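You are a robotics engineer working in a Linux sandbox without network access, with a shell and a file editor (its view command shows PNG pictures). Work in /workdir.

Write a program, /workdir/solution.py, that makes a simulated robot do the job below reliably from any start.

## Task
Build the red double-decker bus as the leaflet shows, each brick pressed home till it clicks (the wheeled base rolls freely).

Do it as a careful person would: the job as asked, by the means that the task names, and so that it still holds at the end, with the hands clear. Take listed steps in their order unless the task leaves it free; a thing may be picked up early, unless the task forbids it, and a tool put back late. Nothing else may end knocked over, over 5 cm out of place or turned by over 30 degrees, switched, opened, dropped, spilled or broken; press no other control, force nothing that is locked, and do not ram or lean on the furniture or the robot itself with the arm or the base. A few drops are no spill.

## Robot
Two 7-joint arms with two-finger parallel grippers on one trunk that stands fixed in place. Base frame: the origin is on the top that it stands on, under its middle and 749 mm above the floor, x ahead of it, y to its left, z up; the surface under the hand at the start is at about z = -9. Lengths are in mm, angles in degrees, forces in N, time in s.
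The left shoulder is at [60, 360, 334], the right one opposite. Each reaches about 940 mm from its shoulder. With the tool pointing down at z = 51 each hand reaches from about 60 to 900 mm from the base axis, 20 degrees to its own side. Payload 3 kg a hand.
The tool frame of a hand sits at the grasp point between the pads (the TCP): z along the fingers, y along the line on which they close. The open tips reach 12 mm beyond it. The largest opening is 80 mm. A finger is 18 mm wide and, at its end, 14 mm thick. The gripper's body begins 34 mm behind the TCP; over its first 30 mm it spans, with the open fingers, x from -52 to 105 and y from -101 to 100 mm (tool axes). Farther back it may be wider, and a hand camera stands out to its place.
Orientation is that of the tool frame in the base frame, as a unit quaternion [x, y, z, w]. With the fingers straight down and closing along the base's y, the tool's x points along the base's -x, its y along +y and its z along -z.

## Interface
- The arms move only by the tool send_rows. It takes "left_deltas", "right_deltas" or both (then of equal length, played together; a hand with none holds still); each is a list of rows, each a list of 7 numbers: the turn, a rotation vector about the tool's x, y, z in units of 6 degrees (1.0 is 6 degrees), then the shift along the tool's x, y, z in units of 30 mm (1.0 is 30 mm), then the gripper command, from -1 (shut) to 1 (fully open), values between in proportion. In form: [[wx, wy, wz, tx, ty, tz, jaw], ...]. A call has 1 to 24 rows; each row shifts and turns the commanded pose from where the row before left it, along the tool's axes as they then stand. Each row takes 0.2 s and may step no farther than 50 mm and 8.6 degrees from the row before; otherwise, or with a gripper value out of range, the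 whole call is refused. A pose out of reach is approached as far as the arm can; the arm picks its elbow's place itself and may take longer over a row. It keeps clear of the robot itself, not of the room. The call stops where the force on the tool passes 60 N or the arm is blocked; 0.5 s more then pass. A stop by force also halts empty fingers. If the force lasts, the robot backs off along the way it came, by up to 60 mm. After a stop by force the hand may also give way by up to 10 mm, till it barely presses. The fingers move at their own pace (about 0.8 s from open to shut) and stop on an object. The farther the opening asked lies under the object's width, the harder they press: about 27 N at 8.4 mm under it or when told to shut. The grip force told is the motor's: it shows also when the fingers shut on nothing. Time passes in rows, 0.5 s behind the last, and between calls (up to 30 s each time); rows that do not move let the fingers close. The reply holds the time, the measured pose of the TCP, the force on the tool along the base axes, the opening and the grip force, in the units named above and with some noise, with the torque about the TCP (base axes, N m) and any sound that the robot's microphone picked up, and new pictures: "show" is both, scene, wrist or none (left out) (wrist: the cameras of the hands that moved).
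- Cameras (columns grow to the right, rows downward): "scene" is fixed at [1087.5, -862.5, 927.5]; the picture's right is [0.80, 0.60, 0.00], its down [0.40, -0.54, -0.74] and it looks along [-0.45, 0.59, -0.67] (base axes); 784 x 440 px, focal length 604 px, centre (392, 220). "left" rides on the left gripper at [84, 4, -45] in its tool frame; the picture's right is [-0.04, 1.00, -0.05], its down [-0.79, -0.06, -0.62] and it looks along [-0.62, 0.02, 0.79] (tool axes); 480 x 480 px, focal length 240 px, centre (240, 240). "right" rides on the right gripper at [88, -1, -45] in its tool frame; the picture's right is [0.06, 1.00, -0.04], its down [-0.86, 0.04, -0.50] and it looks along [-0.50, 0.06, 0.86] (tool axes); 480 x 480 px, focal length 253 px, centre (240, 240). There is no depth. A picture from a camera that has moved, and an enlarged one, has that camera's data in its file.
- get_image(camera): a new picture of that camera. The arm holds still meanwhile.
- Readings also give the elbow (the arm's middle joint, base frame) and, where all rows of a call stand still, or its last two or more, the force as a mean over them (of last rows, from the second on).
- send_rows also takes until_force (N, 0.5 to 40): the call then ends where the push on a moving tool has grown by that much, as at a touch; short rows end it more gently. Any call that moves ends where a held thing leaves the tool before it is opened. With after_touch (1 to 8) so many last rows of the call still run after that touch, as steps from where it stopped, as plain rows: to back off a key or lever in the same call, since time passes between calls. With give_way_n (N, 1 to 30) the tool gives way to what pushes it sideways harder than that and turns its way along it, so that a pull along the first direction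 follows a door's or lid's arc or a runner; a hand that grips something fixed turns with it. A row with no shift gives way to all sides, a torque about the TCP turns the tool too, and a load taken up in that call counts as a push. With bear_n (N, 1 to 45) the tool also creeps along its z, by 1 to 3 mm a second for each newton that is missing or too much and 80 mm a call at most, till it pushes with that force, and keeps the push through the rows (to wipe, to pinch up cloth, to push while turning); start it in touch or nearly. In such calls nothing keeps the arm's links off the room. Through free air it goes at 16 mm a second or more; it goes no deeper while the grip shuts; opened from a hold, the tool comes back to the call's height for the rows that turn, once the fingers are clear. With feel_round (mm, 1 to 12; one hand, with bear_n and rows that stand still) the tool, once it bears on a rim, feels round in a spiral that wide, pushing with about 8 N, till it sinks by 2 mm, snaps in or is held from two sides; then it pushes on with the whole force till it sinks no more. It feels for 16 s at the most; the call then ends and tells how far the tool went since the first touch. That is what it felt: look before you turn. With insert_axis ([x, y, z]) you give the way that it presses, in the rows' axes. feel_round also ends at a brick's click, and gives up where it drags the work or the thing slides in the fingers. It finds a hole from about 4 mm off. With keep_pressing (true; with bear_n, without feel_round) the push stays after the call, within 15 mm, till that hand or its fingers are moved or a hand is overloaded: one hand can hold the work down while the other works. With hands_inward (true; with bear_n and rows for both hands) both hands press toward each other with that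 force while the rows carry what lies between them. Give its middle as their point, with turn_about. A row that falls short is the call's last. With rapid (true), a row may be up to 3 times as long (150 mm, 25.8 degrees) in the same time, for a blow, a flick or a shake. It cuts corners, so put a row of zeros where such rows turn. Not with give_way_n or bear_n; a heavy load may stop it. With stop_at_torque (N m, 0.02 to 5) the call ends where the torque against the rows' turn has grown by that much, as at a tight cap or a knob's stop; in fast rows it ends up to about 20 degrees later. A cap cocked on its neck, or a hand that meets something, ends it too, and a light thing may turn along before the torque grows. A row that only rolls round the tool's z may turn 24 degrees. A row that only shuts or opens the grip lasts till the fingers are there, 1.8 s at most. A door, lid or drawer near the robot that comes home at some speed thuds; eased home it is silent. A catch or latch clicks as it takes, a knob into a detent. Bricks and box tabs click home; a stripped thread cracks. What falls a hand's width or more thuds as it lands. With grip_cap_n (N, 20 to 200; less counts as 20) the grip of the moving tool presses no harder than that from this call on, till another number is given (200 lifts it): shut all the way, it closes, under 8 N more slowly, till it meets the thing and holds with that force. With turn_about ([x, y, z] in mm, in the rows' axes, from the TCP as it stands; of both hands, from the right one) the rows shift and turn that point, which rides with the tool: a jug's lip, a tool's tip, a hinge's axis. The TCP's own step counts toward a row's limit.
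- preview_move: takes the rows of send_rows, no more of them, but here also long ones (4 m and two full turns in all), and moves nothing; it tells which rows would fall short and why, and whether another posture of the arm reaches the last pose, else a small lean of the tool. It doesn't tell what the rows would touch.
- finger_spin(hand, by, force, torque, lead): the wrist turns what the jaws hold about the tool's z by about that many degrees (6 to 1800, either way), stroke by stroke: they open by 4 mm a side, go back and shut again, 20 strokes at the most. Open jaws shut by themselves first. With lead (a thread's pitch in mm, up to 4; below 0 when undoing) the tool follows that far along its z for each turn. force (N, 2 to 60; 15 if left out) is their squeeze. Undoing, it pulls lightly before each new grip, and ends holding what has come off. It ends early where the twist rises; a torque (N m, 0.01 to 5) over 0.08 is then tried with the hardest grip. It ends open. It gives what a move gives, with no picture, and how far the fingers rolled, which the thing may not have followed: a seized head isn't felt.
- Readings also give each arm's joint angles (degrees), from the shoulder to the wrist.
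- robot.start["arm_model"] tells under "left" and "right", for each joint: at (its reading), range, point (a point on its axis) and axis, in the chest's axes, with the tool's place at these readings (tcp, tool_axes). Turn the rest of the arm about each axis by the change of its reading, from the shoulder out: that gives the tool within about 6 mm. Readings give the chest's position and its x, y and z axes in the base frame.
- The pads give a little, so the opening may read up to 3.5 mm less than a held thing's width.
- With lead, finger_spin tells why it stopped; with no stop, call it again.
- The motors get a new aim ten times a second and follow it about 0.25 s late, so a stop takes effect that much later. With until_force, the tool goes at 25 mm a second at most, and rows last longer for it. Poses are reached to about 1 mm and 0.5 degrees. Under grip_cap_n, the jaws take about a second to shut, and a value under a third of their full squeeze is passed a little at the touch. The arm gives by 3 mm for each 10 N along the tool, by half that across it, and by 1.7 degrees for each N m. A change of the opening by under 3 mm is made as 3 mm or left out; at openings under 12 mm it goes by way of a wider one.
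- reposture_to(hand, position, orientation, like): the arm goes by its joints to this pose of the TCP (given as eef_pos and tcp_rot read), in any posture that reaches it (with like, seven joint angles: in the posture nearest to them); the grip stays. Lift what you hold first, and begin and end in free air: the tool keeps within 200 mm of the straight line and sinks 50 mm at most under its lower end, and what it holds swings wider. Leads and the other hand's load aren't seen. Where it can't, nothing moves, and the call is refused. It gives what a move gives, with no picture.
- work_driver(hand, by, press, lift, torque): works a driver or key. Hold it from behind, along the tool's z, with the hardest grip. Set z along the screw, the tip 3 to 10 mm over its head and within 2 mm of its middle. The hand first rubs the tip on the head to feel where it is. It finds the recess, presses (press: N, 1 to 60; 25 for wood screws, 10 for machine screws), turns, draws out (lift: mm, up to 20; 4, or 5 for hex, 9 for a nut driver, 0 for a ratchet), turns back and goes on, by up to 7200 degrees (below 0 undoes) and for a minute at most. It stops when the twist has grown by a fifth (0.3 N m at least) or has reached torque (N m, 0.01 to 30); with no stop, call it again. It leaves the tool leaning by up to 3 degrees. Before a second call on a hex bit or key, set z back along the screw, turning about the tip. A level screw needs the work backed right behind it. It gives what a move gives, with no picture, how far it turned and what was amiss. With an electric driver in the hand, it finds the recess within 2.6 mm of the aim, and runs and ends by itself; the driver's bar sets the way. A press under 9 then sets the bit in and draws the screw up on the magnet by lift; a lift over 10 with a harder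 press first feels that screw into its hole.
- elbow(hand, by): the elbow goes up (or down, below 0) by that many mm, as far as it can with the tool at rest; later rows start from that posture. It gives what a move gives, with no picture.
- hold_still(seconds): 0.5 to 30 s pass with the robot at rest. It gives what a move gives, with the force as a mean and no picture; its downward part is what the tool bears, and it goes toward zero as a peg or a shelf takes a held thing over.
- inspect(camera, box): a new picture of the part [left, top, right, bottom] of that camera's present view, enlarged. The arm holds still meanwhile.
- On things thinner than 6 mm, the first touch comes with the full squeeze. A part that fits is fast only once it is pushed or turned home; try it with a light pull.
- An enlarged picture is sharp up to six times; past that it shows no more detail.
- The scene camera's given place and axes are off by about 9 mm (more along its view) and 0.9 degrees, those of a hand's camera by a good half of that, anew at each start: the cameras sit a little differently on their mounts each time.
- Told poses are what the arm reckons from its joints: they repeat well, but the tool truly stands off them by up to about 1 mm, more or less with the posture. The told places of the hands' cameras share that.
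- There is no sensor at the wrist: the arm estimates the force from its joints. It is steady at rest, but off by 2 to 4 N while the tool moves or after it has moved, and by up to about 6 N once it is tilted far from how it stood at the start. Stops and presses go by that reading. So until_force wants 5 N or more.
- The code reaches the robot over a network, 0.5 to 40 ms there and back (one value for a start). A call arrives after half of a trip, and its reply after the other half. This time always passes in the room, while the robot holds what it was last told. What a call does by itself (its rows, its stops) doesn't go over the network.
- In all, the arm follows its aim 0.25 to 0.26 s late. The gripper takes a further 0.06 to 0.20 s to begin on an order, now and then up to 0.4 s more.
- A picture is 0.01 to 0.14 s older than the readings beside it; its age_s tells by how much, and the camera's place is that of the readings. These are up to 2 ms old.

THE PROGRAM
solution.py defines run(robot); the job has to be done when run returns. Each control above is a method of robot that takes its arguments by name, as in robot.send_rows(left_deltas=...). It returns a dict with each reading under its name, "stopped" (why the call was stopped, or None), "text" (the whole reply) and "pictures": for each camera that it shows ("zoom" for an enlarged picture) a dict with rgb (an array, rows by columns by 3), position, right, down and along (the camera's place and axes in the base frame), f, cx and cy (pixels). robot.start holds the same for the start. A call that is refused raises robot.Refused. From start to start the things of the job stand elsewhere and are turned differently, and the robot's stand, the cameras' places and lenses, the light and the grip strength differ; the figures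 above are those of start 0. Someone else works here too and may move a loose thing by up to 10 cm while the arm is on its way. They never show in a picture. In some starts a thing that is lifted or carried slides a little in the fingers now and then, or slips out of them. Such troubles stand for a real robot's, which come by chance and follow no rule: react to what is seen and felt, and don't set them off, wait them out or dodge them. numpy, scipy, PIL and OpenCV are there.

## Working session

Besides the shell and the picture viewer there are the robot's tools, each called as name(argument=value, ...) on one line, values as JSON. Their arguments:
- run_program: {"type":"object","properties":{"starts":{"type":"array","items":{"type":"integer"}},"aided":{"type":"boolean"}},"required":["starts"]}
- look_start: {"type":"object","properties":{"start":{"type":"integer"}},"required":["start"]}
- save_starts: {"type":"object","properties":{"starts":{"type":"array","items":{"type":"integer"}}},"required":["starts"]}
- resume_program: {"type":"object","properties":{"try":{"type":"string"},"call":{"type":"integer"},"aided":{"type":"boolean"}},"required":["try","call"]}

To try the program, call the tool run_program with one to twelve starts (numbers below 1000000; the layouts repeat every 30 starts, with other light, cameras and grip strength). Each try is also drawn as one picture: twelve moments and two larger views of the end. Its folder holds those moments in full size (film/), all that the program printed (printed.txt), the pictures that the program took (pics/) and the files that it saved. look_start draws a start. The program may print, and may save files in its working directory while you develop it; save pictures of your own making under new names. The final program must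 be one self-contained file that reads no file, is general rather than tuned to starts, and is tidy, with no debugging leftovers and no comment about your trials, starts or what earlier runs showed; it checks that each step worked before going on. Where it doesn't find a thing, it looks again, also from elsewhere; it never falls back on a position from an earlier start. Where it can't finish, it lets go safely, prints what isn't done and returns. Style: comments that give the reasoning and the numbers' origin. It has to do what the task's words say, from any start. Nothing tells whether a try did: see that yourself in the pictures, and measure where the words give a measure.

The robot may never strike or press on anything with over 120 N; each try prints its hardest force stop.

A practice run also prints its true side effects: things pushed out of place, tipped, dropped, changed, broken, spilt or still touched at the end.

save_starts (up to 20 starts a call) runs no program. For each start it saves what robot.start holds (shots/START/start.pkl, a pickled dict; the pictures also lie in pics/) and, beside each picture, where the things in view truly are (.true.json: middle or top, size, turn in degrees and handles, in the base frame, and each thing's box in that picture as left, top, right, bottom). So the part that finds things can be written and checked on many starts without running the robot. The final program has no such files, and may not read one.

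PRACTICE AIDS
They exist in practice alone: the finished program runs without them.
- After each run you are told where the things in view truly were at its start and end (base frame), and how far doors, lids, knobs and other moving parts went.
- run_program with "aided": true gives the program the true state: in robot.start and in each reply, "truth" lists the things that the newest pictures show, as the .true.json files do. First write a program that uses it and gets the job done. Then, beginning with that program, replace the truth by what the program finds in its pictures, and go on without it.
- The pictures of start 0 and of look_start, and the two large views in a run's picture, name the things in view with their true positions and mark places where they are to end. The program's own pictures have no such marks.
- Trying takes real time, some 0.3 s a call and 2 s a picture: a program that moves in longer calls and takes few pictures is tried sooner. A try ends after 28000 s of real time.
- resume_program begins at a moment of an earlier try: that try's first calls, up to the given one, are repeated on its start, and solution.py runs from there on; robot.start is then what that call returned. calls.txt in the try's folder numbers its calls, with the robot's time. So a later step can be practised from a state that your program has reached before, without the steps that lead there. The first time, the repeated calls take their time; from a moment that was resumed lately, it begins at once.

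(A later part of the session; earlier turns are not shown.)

```bash
cd /workdir; grep -n -i "force\|stop" runs/038_start3012/log.txt | head -40; echo; tail -5 runs/038_start3012/printed.txt; echo; cut -c1-200 runs/038_start3004/log.txt | grep -v "^ *fit\|^ *look" | head -150
```

```text
201:      stopped 361.8 stopped in row 10 (right hand): the force on the tool changed by as much as was asked; the commanded pose now  [ 527.  -122.1   17.3] [ 0.5 -1.  -0.3] 40.6
226:      stopped 400.3 stopped in row 10 (right hand): the force on the tool changed by as much as was asked; the commanded pose now  [498.2  -4.1  17.4] [-0.6 -0.1 -0.4] 40.4
248:      stopped 435.4 stopped in row 10 (right hand): the force on the tool changed by as much as was asked; the commanded pose now  [ 664.8 -226.8   17.4] [-0.2 -2.8  1.2] 40.6
409:      stopped 711.4 stopped in row 10 (left hand): the force on the tool changed by as much as was asked; the commanded pose now l [596.2  68.4  17.2] [0.1 1.3 0.4] 40.8
450:      stopped 779.1 stopped in row 10 (left hand): the force on the tool changed by as much as was asked; the commanded pose now l [489.6 428.9  17.3] [ 1.6 -0.2 -0.2] 40.6
477:      stopped 822.7 stopped in row 1 (left hand): the force on the tool passed its limit at 60 N (the readings are from after the  [422.9 192.8 143.5] [ 2.4 -0.1  1.1] 0.0

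The bus is built.

   straighten [ 10.   9.  13.  88.   7. 101.  28.] [ 16.   9.   6.  88.   8. 101.  27.] [-0.08  0.03  0.23  0.03  0.03  0.05]
mat [550.58  30.42   0.  ] -3.98 [174.72 360.1    0.  ] 0.68 board [314.32  18.57  -9.  ] -12.69 0.66
    red 2x4 brick [ 482.8 -123.6    1.1] 79 tilt 3 (array([ 0.95, -0.24]), [0.83, 0.56], [215, 474])
    blue 2x4 brick [ 403.9 -134.1    0.9] 27 tilt 4 (array([-0.56, -0.38]), [0.83, 0.48], [438])
    red 2x5 plate [456.1 129.4   0.7] 38 tilt 1 (array([ 0.59, -0.27]), [0.62, 0.79], [299, 567])
    blue 2x4 brick [ 643.9 -109.8    0.8] 7 tilt 1 (array([-0.56, -0.37]), [0.8, 0.55], [430])
    red 2x5 plate [589.   86.1   0.8] 10 tilt 1 (array([ 0.56, -0.26]), [0.63, 0.73], [243, 533])
    red 2x2 brick [511.3 288.6   0.5] 102 tilt 10 (array([ 0.56, -0.25]), [0.66, 0.35], [134])
    red 2x5 plate [540.2 174.4   0.4] 90 tilt 1 (array([ 0.73, -0.25]), [0.58, 0.41], [174, 238])
    yellow 2x2 brick [423.3 -27.1   0.5] 25 tilt 1 (array([0.16, 0.49]), [0.78, 0.57], [280])
    white 2x4 plate [ 672.2 -203.9    0.8] 62 tilt 4 (array([-0.14, -0.16]), [0.7, 0.62], [304, 406])
    blue 2x4 brick [486.5 -10.1   0.4] 45 tilt 2 (array([-0.48, -0.35]), [0.76, 0.59], [463])
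    white 2x3 plate [ 666.8 -323.6    0.4] 97 tilt 3 (array([-0.13, -0.16]), [0.71, 0.45], [177, 228])
    blue 2x4 brick [739.4 346.3  -4.1] 44 tilt 1 (array([-0.53, -0.36]), [0.78, 0.45], [367])
    red 2x4 brick [ 467.  -334.4   -7.2] 139 tilt 21 (array([ 0.57, -0.22]), [0.65, 0.0], [216])
    white 2x3 plate [ 497.  -280.3    0.4] 128 tilt 5 (array([-0.14, -0.16]), [0.76, 0.7], [140, 313])
    red 2x4 brick [707.3 197.3  -0.6] 82 tilt 1 (array([ 0.86, -0.24]), [0.74, 0.2], [131, 278])
    black 2x2 brick [ 447.7 -238.3    0.4] 23 tilt 3 (array([-0.13, -0.19]), [0.61, 0.21], [111])
    black 2x10 base [640.1 -27.2   0.7] 1 tilt 1 (array([-0.15, -0.2 ]), [0.61, 0.47], [153, 590])
    black 2x2 brick [ 391.5 -233.9    0.4] 117 tilt 2 (array([-0.13, -0.18]), [0.66, 0.33], [133])
   straighten [ 38.  19.  19. 115.  -8.  48. -34.] [ 54.  18.   2. 115.  -1.  47. -39.] [-0.06 -0.19 -0.1   0.    0.1  -0.2 ]
   cal left blue 2x4 brick 0.91 [-0.  0. -0.  0.  0. -0.] 0.0 [ 408.07 -116.8    20.34]
   cal left blue 2x4 brick 0.9 [0.39 6.45 4.68 0.04 0.04 0.  ] 1.29 [ 408.27 -124.61   20.35]
   cal left blue 2x4 brick 0.93 [ 0.22 -0.6  14.4   0.   -0.02  0.25] 2.88 [ 408.37 -124.85    8.42]
   straighten [  35.   27.   20.  116.  -14.   40. -120.] [  55.   25.    0.  116.   -0.   38. -130.] [-0.39  0.06  0.04 -0.19 -0.08 -0.07]
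   cal left blue 2x4 brick 0.92 [ 0.35 -0.7  14.44 -0.01 -0.05  0.23] 2.89 [ 408.39 -124.8     8.36]
   cal right blue 2x4 brick 0.82 [-0.  0. -0. -0.  0.  0.] 0.0 [ 648.03 -103.88    5.78]
   straighten [ 36.  30. -13. 108.  10.  42.  44.] [ 23.  30.  -0. 108.  -0.  42.  50.] [-0.27  0.29 -0.52  0.1  -0.09 -0.16]
   cal right blue 2x4 brick 0.88 [ 1.78  1.34  0.81 -0.02  0.43  0.29] 0.86 [ 645.11 -100.65    5.71]
   cal right blue 2x4 brick 0.89 [ 0.88  2.05 -0.89 -0.13  0.69  0.09] 1.38 [ 644.97 -100.6     7.59]
   straighten [  -6.   35.   32.  107.  -25.   45. -114.] [  21.   30.    2.  108.   -1.   42. -129.] [ 0.1   0.27 -0.4   0.07  0.2   0.08]
   cal right blue 2x4 brick 0.85 [ 0.45  2.05 -0.81 -0.08  0.83  0.03] 1.65 [ 644.78 -100.68    7.46]
mat [551.4   31.89   7.46] -4.37 [169.97 349.94   0.  ] 0.75 board [320.77  22.98  -1.54] -12.59 0.84
    red 2x5 plate [457.4 137.1   7.6] 38 tilt 1 (array([ 0.68, -0.27]), [0.91, 0.79], [350, 775])
    red 2x5 plate [590.7  94.4   7.4] 10 tilt 1 (array([ 0.56, -0.26]), [0.88, 0.74], [398, 752])
    red 2x4 brick [ 486.7 -116.9    7.5] 79 tilt 0 (array([ 0.94, -0.24]), [0.85, 0.81], [290, 661])
    blue 2x4 brick [ 408.4 -126.     7.6] 27 tilt 1 (array([-0.57, -0.38]), [0.87, 0.82], [706])
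    blue 2x4 brick [ 645.  -101.3    7.7] 7 tilt 0 (array([-0.56, -0.37]), [0.84, 0.82], [643])
    red 2x4 brick [540.1 181.4   7.2] 90 tilt 0 (array([ 0.77, -0.25]), [0.79, 0.79], [340, 609])
    red 2x2 brick [516.3 280.    6.8] 101 tilt 0 (array([ 0.74, -0.25]), [0.8, 0.82], [388])
    blue 2x4 brick [487.9  -3.4   7.8] 45 tilt 0 (array([-0.48, -0.35]), [0.78, 0.85], [657])
    yellow 2x2 brick [425.6 -20.4   7.5] 26 tilt 0 (array([0.16, 0.49]), [0.81, 0.82], [394])
    blue 2x4 brick [739.6 355.9   6.8] 44 tilt 0 (array([-0.55, -0.36]), [0.79, 0.78], [613])
    white 2x3 plate [ 666.9 -311.9    7.6] 98 tilt 0 (array([-0.14, -0.16]), [0.73, 0.81], [94, 356])
    white 2x3 plate [ 499.7 -269.9    7.3] 128 tilt 2 (array([-0.14, -0.16]), [0.79, 0.84], [171, 363])
    white 2x4 plate [ 673.6 -193.6    7.7] 63 tilt 0 (array([-0.14, -0.16]), [0.76, 0.8], [376, 562])
    red 2x4 brick [708.4 207.2   7.3] 83 tilt 0 (array([ 0.86, -0.25]), [0.79, 0.74], [292, 593])
    red 2x4 brick [ 473.2 -314.     6.6] 137 tilt 0 (array([ 0.57, -0.22]), [0.7, 0.0], [100, 246])
    black 2x2 brick [ 452.6 -218.5    7.2] 24 tilt 0 (array([-0.14, -0.19]), [0.85, 0.63], [331])
    black 2x10 base [641.5 -19.3   6.8] 2 tilt 1 (array([-0.15, -0.2 ]), [0.61, 0.71], [186, 964])
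    black 2x2 brick [ 395.8 -225.     7.3] 117 tilt 1 (array([-0.15, -0.19]), [0.69, 0.88], [266])
SITE [628.26 -18.98   7.46] 70.63 from [641.47 -19.32   6.77] 2.1
MOVE red 2x5 plate [590.68  94.41   7.46] 76.6
   examine left red 2x5 plate mark 0.89 change [-0.41  0.28  0.69 -0.12 -0.03 -0.14] z 0.69 tilt 0.12
   hover left yaw 0 lean 0.0 open 40.6 cost -7.25 mark 0.91 [0.14 0.24 0.13 0.01 0.06 0.04]
   shut short -1.46 z 12.24 err [-0.22 -0.08 -1.46] 30.8 42.4 [-1.3 -0.2  8.4] 109.0
   load mark 0.85 [ 0.44  0.01  0.   -0.03 -0.14  0.06] sd [0.11 0.02 0.05 0.1  0.05 0.05]
      stopped 116.5 stopped in row 8 (left hand): the force on the tool changed by as much as was asked; the commanded pose now li [602.7 230.2  20.9] [1.  0.8 1.9] 30.8
   put red 2x5 plate [602.85 229.54   8.16] -79.39 tipped 0.0 lean 0.03 short 0.73 [0.5 1.  1.6] [ -5.7  35.8  16.9 122.4 -23.7  24.8 -49.5]
MOVE blue 2x4 brick [ 645.04 -101.32    8.16] 118.3
   examine right blue 2x4 brick mark 0.84 change [-0.38  0.67 -0.86 -0.06 -0.08 -0.16] z -0.86 tilt 0.1
   hover right yaw 90 lean 0.0 open 72.6 cost -7.25 mark 0.91 [ 0.01  0.41  0.35  0.14 -0.12  0.01]
   shut short -0.3 z 18.7 err [ 0.57 -0.3  -0.3 ] 62.7 42.1 [-1.7 -1.   1.1] 132.4
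   load mark 0.83 [-0.14  0.01  0.33 -0.23 -0.01  0.06] sd [0.03 0.12 0.07 0.14 0.13 0.19]
   put blue 2x4 brick [ 582.93 -247.14    7.3 ] 40.88 tipped 0.0 lean 0.33 short 1.18 [ 0.  -1.8  3.9] [   1.8   31.4    8.8  127.9  -11.4   21.5 -110.7]
MOVE white 2x3 plate [ 499.69 -269.9     7.3 ] 139.6
   examine right white 2x3 plate mark 0.88 change [ 1.36 -1.57  0.61 -0.    0.16  0.02] z 0.61 tilt 0.16
   hover right yaw 270 lean 0.0 open 52.6 cost -6.25 mark 0.91 [ 0.13  0.15 -0.21  0.    0.21  0.04]
      stopped 148.6 stopped in row 10 (right hand): the force on the tool changed by as much as was asked; the commanded pose now  [ 499.9 -267.8   20.6] [-0.7 -2.2  0.1] 52.9
   shut short -1.01 z 13.59 err [-0.02 -0.35 -0.11] 46.5 39.9 [-0.6 -1.9 -0.4] 151.7
   load mark 0.86 [ 0.12 -0.32  0.32 -0.22 -0.11 -0.07] sd [0.03 0.15 0.1  0.15 0.15 0.18]
   put white 2x3 plate [427.03  49.59   7.91] 160.55 tipped 0.0 lean 0.35 short 0.61 [-0.7 -1.2  1.8] [ 44.5  33.1   3.1 124.7  -4.4  22.6 -19.4]
MOVE BUS [641.47 -19.32   7.22] [628.26 -18.98   7.46] 70.63
   examine right black 2x10 base mark 0.76 change [-0.29  1.03  0.16  0.6   0.35 -0.27] z -0.54 tilt 0.11
   hover right yaw 0 lean 0.0 open 40.6 cost -7.25 mark 0.75 [-0.01  0.57  0.31 -0.05 -0.14  0.01]
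   shut short 0.23 z 34.83 err [-0.02  0.94  0.33] 30.8 42.0 [ 0.5 -0.3  1.2] 169.5
   load mark 0.68 [ 0.28  0.1   0.37 -0.04  0.09 -0.24] sd [0.06 0.05 0.06 0.24 0.06 0.05]
   put black 2x10 base [628.5  -18.85   7.37] 70.54 tipped 0.0 lean 0.43 short 0.99 [-1.6 -0.3  1.6] [ 28.8  43.7   2.3  99.1  -2.7  37.5 -38.2]
   straighten [  11.   37.   22.  101.  -18.   46. -119.] [  30.   35.    1.  101.   -1.   45. -129.] [ 0.47 -0.11 -0.41 -0.17 -0.16  0.18]
   examine right black 2x10 base mark 0.68 change [-1.19 -0.26  0.15 -0.14 -0.12  0.37] z 0.24 tilt 0.18
ADD 1 red 2x4 brick [ 486.68 -116.87    7.37] 182.3 cpu 42.63
   straighten [ 45.  14. -14. 139.   8.  27. -55.] [ 30.  14.  -0. 139.   0.  27. -49.] [ 0.21 -0.48  0.17  0.08 -0.02  0.08]
   examine right red 2x4 brick mark 0.89 change [ 1.41  0.46 -0.2  -0.   -0.12 -0.2 ] z -0.2 tilt 0.12
   hover right yaw 0 lean 0.0 open 40.6 cost -7.25 mark 0.89 [ 0.2   0.01  0.26 -0.11 -0.11 -0.01]
   shut short 0.33 z 19.43 err [ 0.47 -0.4   0.43] 30.8 42.7 [-0.9 -0.9  0.6] 193.1
   load mark 0.84 [ 0.08  0.13  0.75  0.04 -0.04 -0.06] sd [0.14 0.03 0.08 0.13 0.08 0.07]
   bus mark 0.71 [ 0.32  0.28  0.42  0.14  0.1  -0.02] sd [0.26 0.32 0.46 0.19 0.19 0.26] [ 29.  32.  -1. 110.   1.  37. -43.]
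     stage [ 0.52  0.49 -6.06 -0.05  0.21  0.01] away 0.0
     stage [ 0.39  0.43 -6.26 -0.05  0.21  0.01] away 0.0
     stage [-0.98 -0.16 -5.66  0.22 -0.16  0.01] away 0.0
     stage [-0.15  0.09 -6.46  0.22 -0.16  0.01] away 0.0
     press [ 0.48 -0.23  3.76] h 3.76 F [0.1 0.5 0.5] lead [-0.48  0.27  0.3 ] [ 0.15 -0.11  0.02]
     press [ 0.48 -0.13  3.56] h 3.56 F [0.3 0.7 4.3] lead [-0.85  0.41 -1.9 ] [ 0.09 -0.1  -0.03]
     press [0.68 0.87 3.46] h 3.46 F [0.6 0.7 9.3] lead [-2.03 -0.74 -4.2 ] [ 0.03 -0.08  0.03]
     press [ 0.28 -0.33  3.16] h 3.16 F [ 3.2 -0.3 11.9] lead [-2.73 -0.48 -6.3 ] [ 0.08 -0.04 -0.17]
     press [ 0.18 -0.53  3.06] h 3.06 F [ 0.9  0.8 16.4] lead [-3.1  -0.39 -8.6 ] [ 0.06  0.   -0.11]
     press [0.38 0.17 2.96] h 2.96 F [ 2.4  0.1 21.4] lead [ -3.97  -0.91 -10.9 ] [ 0.    0.03 -0.11]
     press [ 0.28 -0.13  2.76] h 2.76 F [ 2.7  0.3 24.6] lead [ -4.52  -1.07 -13.1 ] [ 0.08 -0.07  0.  ]
     press [0.38 0.27 3.06] h 3.06 F [ 1.7  0.7 28.4] lead [ -5.15  -1.67 -15.8 ] [ 0.04  0.01 -0.02]
     press [ 0.08 -0.43  0.26] h 0.26 F [ 2.5  0.2 28.1] lead [ -5.58  -1.43 -15.4 ] [-0.06  0.03 -0.22]
      heard click 208.6
     press [-0.02 -0.53  0.26] h 0.26 F [ 4.  -0.3 30.8] lead [ -5.88  -1.3  -17.8 ] [ 0.05  0.11 -0.06]
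   pressed 0 0 click True True [ 0.92 -0.5  -0.26 -0.06 -0.36  0.17] [ 0.1 -1.   3. ]
   straighten [  17.   34.   16.  101.  -13.   47. -122.] [  30.   33.    1.  101.   -1.   46. -130.] [ 0.26  0.23  0.11  0.02 -0.05 -0.01]
   examine right black 2x10 base mark 0.7 change [-1.21 -0.89 -0.67 -0.31 -0.06 -0.02] z -0.01 tilt 0.32
   marks 0.81 0.6
   CHECK True [-0.06 -0.57  0.52 -0.71 -0.02  0.04]
ADD 2 red 2x4 brick [540.1  181.39   7.17] 217.3 cpu 45.29
   straighten [ -3.  18.  22. 135. -14.  29. -60.] [ 19.  16.   2. 135.  -0.  29. -69.] [-0.75 -0.22  0.01  0.03 -0.29  0.04]
   examine left red 2x4 brick mark 0.88 change [1.71 0.51 0.8  0.08 0.18 0.22] z 0.8 tilt 0.19
   hover left yaw 180 lean 0.0 open 40.6 cost -7.25 mark 0.92 [-0.22  0.02  0.51  0.04  0.2  -0.  ]
   shut short 0.03 z 19.03 err [-0.27  0.12  0.03] 30.8 42.4 [ 0.6 -0.7  1.6] 235.3
   load mark 0.83 [-0.16  0.02 -0.02  0.08  0.02  0.04] sd [0.11 0.03 0.04 0.09 0.05 0.07]
   bus mark 0.77 [ 0.34  0.06  0.88 -0.11  0.15  0.26] sd [0.09 0.12 0.2  0.18 0.17 0.11] [ 27.  40.   6.  96.  -6.  44. -73.]
     stage [ 0.46  0.18 -6.11  0.23 -0.11 -0.14] away 2.2
     stage [-0.49 -0.13 -6.21  0.23 -0.11 -0.14] away 2.2
     stage [-0.04  0.24 -5.81 -0.17  0.45  0.34] away 2.2
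     press [ 0.19 -0.14  4.21] h 4.21 F [-0.6  0.8  1.7] lead [-0.15  0.11 -0.8 ] [-0.06  0.14 -0.1 ]
     press [0.29 0.06 4.01] h 4.01 F [-1.  -0.1  6.1] lead [-0.47  0.11 -3.  ] [-0.05  0.09  0.02]
     press [0.29 0.36 3.91] h 3.91 F [-0.6  0.3  9.9] lead [-1.43  0.14 -5.3 ] [0.01 0.22 0.15]
     press [-0.01 -0.14  3.91] h 3.91 F [ 0.3  0.9 13.7] lead [-2.04  0.77 -7.7 ] [-0.27  0.39  0.11]
     press [-0.11 -0.04  3.91] h 3.91 F [-0.5  0.8 16.4] lead [ -2.5    1.28 -10.1 ] [ 0.12 -0.14  0.08]
     press [-0.31 -0.04  3.81] h 3.81 F [-1.5  1.7 23.1] lead [ -2.87   1.79 -12.4 ] [-0.14  0.22 -0.15]
   pressed 0 0 click False False [ 0.28 -0.63 -2.81 -0.06  0.11  0.34] [ 0.   0.4 -0.8]
   free? 0.72 [ 0.42 -0.    6.94  0.38  0.05 -0.4 ]
   bus mark 0.67 [ 0.81  0.62  1.3   0.05  0.03 -0.34] sd [0.07 0.06 0.08 0.16 0.06 0.05] [ 27.  44.   6.  96.  -7.  41. -72.]
   straighten [  13.   39.   25.   95.  -20.   51. -154.] [  32.   36.    2.   95.   -2.   49. -164.] [ 0.27 -0.54 -0.05  0.1  -0.09  0.19]
   examine left black 2x10 base mark 0.59 change [ 1.   -0.37 -0.26 -1.07 -0.74  0.41] z 1.53 tilt 1.22
   marks 0.76 0.74
   CHECK False [ 0.16 -0.    2.11 -0.83  0.26  0.07]
     press [-0.49  0.4   2.78] h 2.78 F [ 1.   0.6 -0.8] lead [ 0.55 -0.44 -0.1 ] [0.04 0.09 0.  ]
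     press [ 0.21 -0.3   2.28] h 2.28 F [0.  0.5 3.2] lead [ 0.36  0.   -2.  ] [0.12 0.12 0.01]
     press [ 0.21 -0.1   2.28] h 2.28 F [-0.1  0.4  6.6] lead [-0.42  0.49 -4.4 ] [ 0.07  0.08 -0.06]
     press [0.21 0.2  2.18] h 2.18 F [ 1.1  0.4 10.9] lead [-1.21  0.7  -6.7 ] [-0.08  0.09 -0.11]
     press [0.11 0.3  1.98] h 1.98 F [ 1.9 -0.2 13.6] lead [-1.76  0.87 -8.9 ] [0.04 0.11 0.  ]
     press [0.11 0.3  1.98] h 1.98 F [-0.1  0.6 17.5] lead [ -2.23   0.99 -11.3 ] [ 0.06  0.11 -0.01]
     press [-0.09  0.    1.88] h 1.88 F [ 1.   0.3 22.1] lead [ -2.74   1.5  -13.6 ] [0.11 0.19 0.  ]
     press [ 0.11  0.2  -0.22] h -0.22 F [-0.4  1.1 22.1] lead [ -3.36   1.72 -13.9 ] [ 0.22  0.2  -0.09]
     press [ 0.11  0.1  -0.22] h -0.22 F [ 2.1 -0.4 25.3] lead [ -4.11   2.18 -16.3 ] [ 0.31  0.22 -0.02]
     press [ 0.21  0.4  -0.22] h -0.22 F [ 1.9 -0.2 30.4] lead [ -4.66   2.13 -18.7 ] [ 0.31  0.2  -0.03]
     press [ 0.01 -0.1  -0.22] h -0.22 F [ 2.1  0.3 34.3] lead [ -5.01   2.67 -21.1 ] [ 0.33  0.38 -0.07]
     press [ 0.21  0.5  -0.32] h -0.32 F [ 1.1  0.4 37. ] lead [ -5.57   2.57 -23.4 ] [ 0.35  0.28 -0.04]
      heard click 277.1
     press [ 0.01  0.   -0.32] h -0.32 F [ 0.5  0.7 42. ] lead [ -6.02   3.1  -25.8 ] [ 0.31  0.42 -0.05]
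   examine left black 2x10 base mark 0.73 change [ 0.49  0.18  0.22 -0.62  0.01  0.56] z 0.42 tilt 0.61
   marks 0.75 0.75
   CHECK True [ 0.29 -0.   -0.09 -0.8  -0.1   0.07]
ADD 3 yellow 2x2 brick [425.62 -20.39   7.97] 282.5 cpu 50.12
   straighten [ 26.  15.  16. 138.  -9.  28.  24.] [ 42.  14.   1. 138.  -1.  28.  18.] [ 0.16  0.29  0.23  0.08 -0.05  0.24]
   examine right yellow 2x2 brick mark 0.94 change [ 1.08  0.57 -0.29 -0.23 -0.16 -0.1 ] z -0.29 tilt 0.28
```

```bash
cd /workdir; sed -n 445,520p runs/038_start3012/log.txt | cut -c1-260; cat runs/038_start3012/printed.txt; grep -n "^5[0-9][0-9]\|^ *5[0-9][0-9]" runs/038_start3012/calls.txt | head -0; awk '$0 ~ /8[12][0-9]\./' runs/038_start3012/calls.txt | cut -c1-300 | head -40
```

```text
   marks 0.83 0.8
   CHECK True [-0.1   0.14  0.34 -0.22  0.1   0.  ]
ADD 17 red 2x5 plate [490.63 428.9    5.29] 762.4 cpu 95.2
   examine left red 2x5 plate mark 0.85 change [-0.46  0.3  -0.12 -0.17  0.11  0.06] z -0.12 tilt 0.2
   hover left yaw 180 lean 0.0 open 40.6 cost -7.25 mark 0.9 [-0.27  0.17  0.07 -0.25  0.14  0.05]
      stopped 779.1 stopped in row 10 (left hand): the force on the tool changed by as much as was asked; the commanded pose now l [489.6 428.9  17.3] [ 1.6 -0.2 -0.2] 40.6
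   shut short -1.58 z 13.12 err [-0.01 -0.21 -0.58] 30.6 44.6 [ 1.3 -1.3 -0.8] 782.1
   load mark 0.85 [ 0.29 -0.06  0.32  0.18 -0.03  0.06] sd [0.14 0.02 0.1  0.13 0.08 0.05]
   bus mark 0.84 [-0.5   0.13  0.21  0.03  0.07 -0.17] sd [0.17 0.27 0.35 0.15 0.11 0.22] [-12. -10.  39. 156.  12.  33. -63.]
     stage [-0.17 -0.33 -6.73 -0.04 -0.24  0.19] away 2.2
     stage [-0.07 -0.31 -6.23 -0.04 -0.24  0.19] away 2.2
     press [0.31 0.   4.03] h 4.03 F [-0.7  1.1  2.8] lead [-0.37 -0.02 -0.2 ] [-0.23 -0.01  0.08]
     press [ 0.51 -0.5   3.83] h 3.83 F [-2.7  0.5  9.9] lead [-0.91  0.6  -2.4 ] [-0.26  0.01 -0.02]
     press [0.21 0.3  3.73] h 3.73 F [-2.6  0.3 15.4] lead [-2.    0.56 -4.7 ] [-0.16  0.05  0.04]
     press [0.21 0.4  3.53] h 3.53 F [-1.  -0.1 20.5] lead [-3.13  0.56 -6.9 ] [0.   0.   0.03]
     press [ 0.21 -0.1   3.53] h 3.53 F [-0.9  0.4 25.2] lead [-4.08  1.02 -9.3 ] [-0.03  0.03  0.06]
   pressed 0 0 click False False [-0.56  0.72 -3.53 -0.04 -0.24  0.19] [1.6 0.5 4.2]
   free? 0.82 [ 1.59 -1.08  5.96 -0.23 -0.43 -0.06]
   bus mark 0.81 [-1.07  0.19  0.48 -0.01  0.03 -0.26] sd [0.08 0.04 0.08 0.13 0.06 0.04] [-14.  -3.  40. 156.   5.  26. -59.]
   straighten [  -1.  -12.   30.  150.    9.   41. -147.] [  29.  -10.    0.  150.    0.   40. -140.] [-0.07  0.32  0.43 -0.07  0.04  0.19]
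   examine left black 2x10 base mark 0.71 change [ 0.39 -0.65 -0.66 -0.3   0.05  0.29] z 0.33 tilt 0.5
   marks 0.79 0.78
   CHECK False [ 0.09 -0.09  3.04 -0.33 -0.05  0.01]
     press [-0.44  0.85  3.23] h 3.23 F [ 0.  -1.7  0.2] lead [ 0.49 -0.94  0.  ] [-0.18  0.2   0.17]
     press [ 0.36 -0.25  2.73] h 2.73 F [-2.4 -0.9  4.1] lead [ 0.04 -0.73 -1.9 ] [-0.26  0.09  0.19]
     press [ 0.26 -1.15  2.33] h 2.33 F [-0.4 -1.2  9.5] lead [-1.1   0.56 -3.9 ] [-0.17  0.25  0.29]
     press [-0.04  0.15  2.53] h 2.53 F [ 1.6 -1.2 12.4] lead [-1.71  0.33 -6.5 ] [-0.12  0.23  0.27]
     press [-0.04 -0.25  2.53] h 2.53 F [-1.2 -1.9 20. ] lead [-2.14  0.77 -8.9 ] [-0.05  0.24  0.28]
     press [-0.14  0.05  2.43] h 2.43 F [-1.  -2.  23.6] lead [ -2.81   0.73 -11.2 ] [-0.09  0.2   0.24]
     press [ 0.06 -0.65  2.43] h 2.43 F [-1.4 -2.2 28.2] lead [ -3.68   1.45 -13.6 ] [-0.05  0.04  0.2 ]
     press [ 0.06 -0.75  2.23] h 2.23 F [-1.2 -2.2 32.5] lead [ -4.55   2.11 -15.8 ] [-0.05  0.    0.22]
      heard click 822.7
      stopped 822.7 stopped in row 1 (left hand): the force on the tool passed its limit at 60 N (the readings are from after the  [422.9 192.8 143.5] [ 2.4 -0.1  1.1] 0.0
     press [-0.14  0.05 -0.37] h -0.37 F [ 0.6 -2.1 -0.7] lead [ -5.2    1.94 -15.6 ] [-0.08  0.28  0.02]
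   examine left black 2x10 base mark 0.77 change [ 1.48 -0.1   0.03 -0.05  0.06  0.03] z 0.47 tilt 0.54
   marks 0.77 0.78
   CHECK True [ 0.35  0.36 -0.6  -0.07 -0.21 -0.15]
The bus is built.
563 811.5 s send_rows
564 815.0 s send_rows
565 816.0 s send_rows
566 816.7 s send_rows
567 817.4 s send_rows
568 818.1 s send_rows
569 818.9 s send_rows
570 819.6 s send_rows
571 820.3 s send_rows
572 821.0 s send_rows
573 821.8 s send_rows
574 822.7 s send_rows
575 826.2 s send_rows
576 826.3 s inspect
```

```bash
cd /workdir; cat dev/src/d_hand.py
```

```text
# ---------------------------------------------------------------- the hands
DOWN = np.diag([-1.0, 1.0, -1.0])
TIP = 12.5             # the fingertips reach this far beyond the TCP
FULL_OPENING = 80.0
GRIP_CAP = 48.0        # enough to press a part home; a harder grip digs the pads into its walls
# From shoulder to wrist the arm's model gives 205 mm when folded and 720 mm when stretched.
FOLDED, STRETCHED = 213.0, 708.0
WRIST_BACK, WRIST_ASIDE = 207.0, 88.0   # from the TCP to the wrist, by the same model
# The last joint turns 164 degrees either way; the rest is left for the elbow's swing.
ROLL_RANGE = 148.0
WRIST = Box(frame(), np.array([-60, -90, -60]), np.array([60, 90, 45]))   # its housing, in its own frame
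ZOOM = 4               # from high above the mat, a stud is then some 20 pixels across


class Setback(Exception):
    """A step went wrong in a way that a fresh look and another try may mend."""


def view_of(picture):
    axes = Rotation.from_matrix(np.c_[picture["right"], picture["down"], picture["along"]]).as_matrix()
    return View(np.asarray(picture["rgb"]), frame(picture["position"], axes),
                picture["f"], (picture["cx"], picture["cy"]))


def pointing_down(position, yaw, lean=0.0):
    """A tool pose. At yaw 0 the camera is on the robot's side; lean turns its view further down."""
    return frame(position, turn(0, 0, yaw) @ turn(0, lean, 0) @ DOWN)


def fingers(opening):
    """Both fingers in the tool's frame: the tips, and the shanks that slant outward above them."""
    sections = (([-9.5, opening / 2, -9], [9.5, opening / 2 + 14, TIP]),
                ([-10.5, opening / 2 + 2, -18], [10.5, opening / 2 + 20, -9]),
                ([-10.5, opening / 2 + 2, -34], [10.5, opening / 2 + 28, -18]))
    return [Box(frame(axes=turn(0, 0, yaw)), np.array(low), np.array(high))
            for low, high in sections for yaw in (0, 180)]


class Hand:
    """One arm with its gripper and camera."""

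    def __init__(self, robot, side):
        self.robot, self.side, self.reply = robot, side, robot.start
        self.shoulder = np.add(robot.start["chest position"], robot.start["arm_model"][side]["point"][0])
        self.outward = np.sign(self.shoulder[1])
        self.opening = FULL_OPENING   # as asked
        self.load = None              # the held thing, with its pose in the tool's frame
        self.lens = view_of(robot.start["pictures"][side])
        self.told_mount = inverse(self.pose) @ self.lens.camera
        self.mount = self.told_mount  # the camera in the tool's frame
        self.calibrated = False
        self.aim = self.pose          # where the motors are taken to aim; rows count from there
        self.bus_level = None         # the height at which this hand last saw the bus stand
        self.clicks = 0               # heard while it moved, less the pops of parts coming loose again

    def reading(self, name):
        return np.array(self.reply[f"{self.side}_{name}"], float)

    @property
    def pose(self):
        return frame(self.reading("eef_pos"), Rotation.from_quat(self.reading("tcp_rot")).as_matrix())

    def receive(self, reply):
        self.reply, sounds = reply, str(reply.get("heard"))
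        self.clicks += sounds.count("click") - sounds.count("pop")
        if self.reply.get('heard'): note('      heard', self.reply['heard'], self.reply['time'])  #DEV

    def body(self):
        """The hand behind the fingers, in the tool's frame: gripper, plug, camera and wrist."""
        camera = self.mount[:3, 3]
        spans = (([-33, -102, -110], [33, 102, -34]), ([-53, -30, -110], [0, 30, -34]),
                 (camera + [-60, -28, -60], camera + [28, 28, 16]), ([-75, -75, -260], [75, 75, -105]))
        return [Box(frame(), np.array(low), np.array(high)) for low, high in spans]

    def roll(self, poses):
        """For each tool pose: about how far the last joint stands from the middle of its range."""
        bearing = heading((poses[:, :3, 3] - self.shoulder).T)
        return wrap(heading(poses[:, :3, 1].T) - 90 - bearing + 45 * self.outward)

    def wrists(self, poses):
        """For each tool pose: the frame of the wrist, with x away from the shoulder and z as the tool's."""
        along = poses[:, :3, 2]
        behind = poses[:, :3, 3] - WRIST_BACK * along
        across = unit(np.cross(along, behind - self.shoulder))
        wrists = poses.copy()
        wrists[:, :3, 0], wrists[:, :3, 1] = np.cross(across, along), across
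        wrists[:, :3, 3] = behind - WRIST_ASIDE * wrists[:, :3, 0]
        return wrists

    def reaches(self, poses, spare=0.0):
        """For each tool pose: do the joints allow it, and the way straight up from it?"""
        wrist = self.wrists(poses)[:, :3, 3] - self.shoulder
        # The wrist bends far enough to point the fingers back at the shoulder, but only some
        # 25 degrees away from it. Pointing them sideways uses up part of the last joint's range.
        away = unit(wrist * [1, 1, 0])
        forward, sideways = (away * poses[:, :3, 2]).sum(axis=1), abs(np.cross(away, poses[:, :3, 2])[:, 2])
        return ((np.linalg.norm(wrist[:, :2], axis=1) > FOLDED + spare)
                & (np.linalg.norm(wrist, axis=1) < STRETCHED - spare)
                & (forward < 0.45) & (sideways < 0.7) & (abs(self.roll(poses)) < ROLL_RANGE - 60 * sideways))

    def follow(self, poses, pace=45.0, rest=1, **options):
        """Moves through the poses at pace mm a row, then rests for some rows. Returns why it stopped, if it did."""
        rows = []
        for goal in poses:
            step = twist_between(self.aim, goal)
            # A row turns by 8.6 degrees at most, and counts in units of 6 degrees and 30 mm.
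            count = int(max(np.linalg.norm(step[:3]) / pace, np.linalg.norm(step[3:]) / 8.4)) + 1
            rows += [np.r_[step[3:] / 6, step[:3] @ turn(*step[3:] * k / count) / 30] / count for k in range(count)]
            self.aim = goal
        rows = [[*map(float, row), float(2 * self.opening / FULL_OPENING - 1)] for row in rows + [np.zeros(6)] * rest]
        try:
            for first in range(0, len(rows), 24):
                self.receive(self.robot.send_rows(**{f"{self.side}_deltas": rows[first:first + 24]}, **options))
                if self.load and self.reading("opening") < PLATE / 2:
                    kind, self.load = self.load.kind, None
                    note('      SLIP', self.reply['time'], self.reading('eef_pos'))  #DEV
                    raise Setback(f"the {kind} slipped out of the fingers")
                if self.reply["stopped"]:
                    note('      stopped', self.reply['time'], self.reply['stopped'][:110], self.reading('eef_pos'), self.reading('wrist_force'), self.reading('opening'))  #DEV
                    return self.reply["stopped"]
            return None
        finally:
            # A small miss is mostly chance, and only a share of it is mended by the next move.
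            miss = twist_between(self.aim, self.pose)
            chance = not self.reply["stopped"] and np.linalg.norm(miss) < 2
            self.aim = twisted(self.aim, miss * (0.4 if chance else 1))

    def straighten(self):
        """Swings the elbow back above the line from shoulder to wrist, while the tool stays put.

        Left to itself the elbow wanders sideways from move to move, towards the furniture.
        It comes back in steps of 25 degrees, on which the tool strays by less than 10 mm."""
        pose, joints = self.aim, self.reading("joint angles")
        upright = joints * [0, np.cos(np.radians(joints[2])), 0, 1, 0, 1, 0]
        upright[0] = -self.outward * heading(self.wrists(pose[None])[0, :3, 3] - self.shoulder)
        upright[6] = self.outward * self.roll(pose[None])[0] - 45
        steps = int((abs(joints[2]) + 12) // 25)
        for step in range(1, steps + 1):
            try:
                self.receive(self.robot.reposture_to(
                    hand=self.side, position=pose[:3, 3].tolist(),
                    orientation=Rotation.from_matrix(pose[:3, :3]).as_quat().tolist(),
                    like=(joints + (upright - joints) * step / steps).tolist()))
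            except self.robot.Refused:
                note('   straighten refused', traceback.format_exc()[-200:])  #DEV
                return
        if steps: note('   straighten', joints.round(), self.reading('joint angles').round(), twist_between(pose, self.pose))  #DEV

    def set_opening(self, opening):
        self.opening = min(opening, FULL_OPENING)
        self.follow([], rest=2, grip_cap_n=GRIP_CAP)

    def corrected(self, told):
        """A view of this hand's camera with the calibrated mount in place of the told one."""
        tool = told.camera @ inverse(self.told_mount)
        return View(told.rgb, tool @ self.mount, told.f, told.centre, told.blockers)

    def picture(self, box=None):
        """A new picture, or an enlarged part of it, with the camera's pose as told."""
        if box is None:
            view = view_of(self.robot.get_image(camera=self.side)["pictures"][self.side])
        else:
            view = view_of(self.robot.inspect(camera=self.side, box=[int(edge) for edge in box])["pictures"]["zoom"])
        tool = view.camera @ inverse(self.told_mount)
        view.blockers = [Box(tool @ box.pose, box.low, box.high).grown(1) for box in fingers(self.reading("opening"))]
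        return view

    def pixels_of(self, points):
        """Where the points fall in a plain picture taken from here, drawn in to its border."""
        view = View(self.lens.rgb, self.pose @ self.mount, self.lens.f, self.lens.centre)
        return np.clip(view.project(points), 0, view.size - 1).astype(int)

    def look(self, box):
        """A view that is enlarged as far as still shows the box; beyond six times nothing is gained."""
        pixels = self.pixels_of(box.corners())
        side = int(max(np.ptp(pixels, axis=0).max(), self.lens.size[0] / 6))
        corner = np.clip((pixels.min(axis=0) + pixels.max(axis=0) - side) // 2, 0, self.lens.size - side)
        return self.corrected(self.picture([*corner, *(corner + side)]))

    def panorama(self, box):
        """A plain picture, and a large one in which the box is covered with enlarged tiles; both as told."""
        wide = self.picture()
        large = cv2.resize(wide.rgb, None, fx=ZOOM, fy=ZOOM, interpolation=cv2.INTER_CUBIC)
        pixels, size = self.pixels_of(box.grid(20)), wide.size[0]
        side = size // ZOOM
        first = np.minimum(pixels.min(axis=0), size - (np.ptp(pixels, axis=0) // side + 1) * side)
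        for corner in np.unique(first + (pixels - first) // side * side, axis=0):
            left, top = ZOOM * corner
            tile = self.picture([*corner, *(corner + side)])
            large[top:top + size, left:left + size] = cv2.resize(tile.rgb, (size, size))
        return wide, View(large, wide.camera, ZOOM * wide.f, ZOOM * wide.centre, wide.blockers)
```

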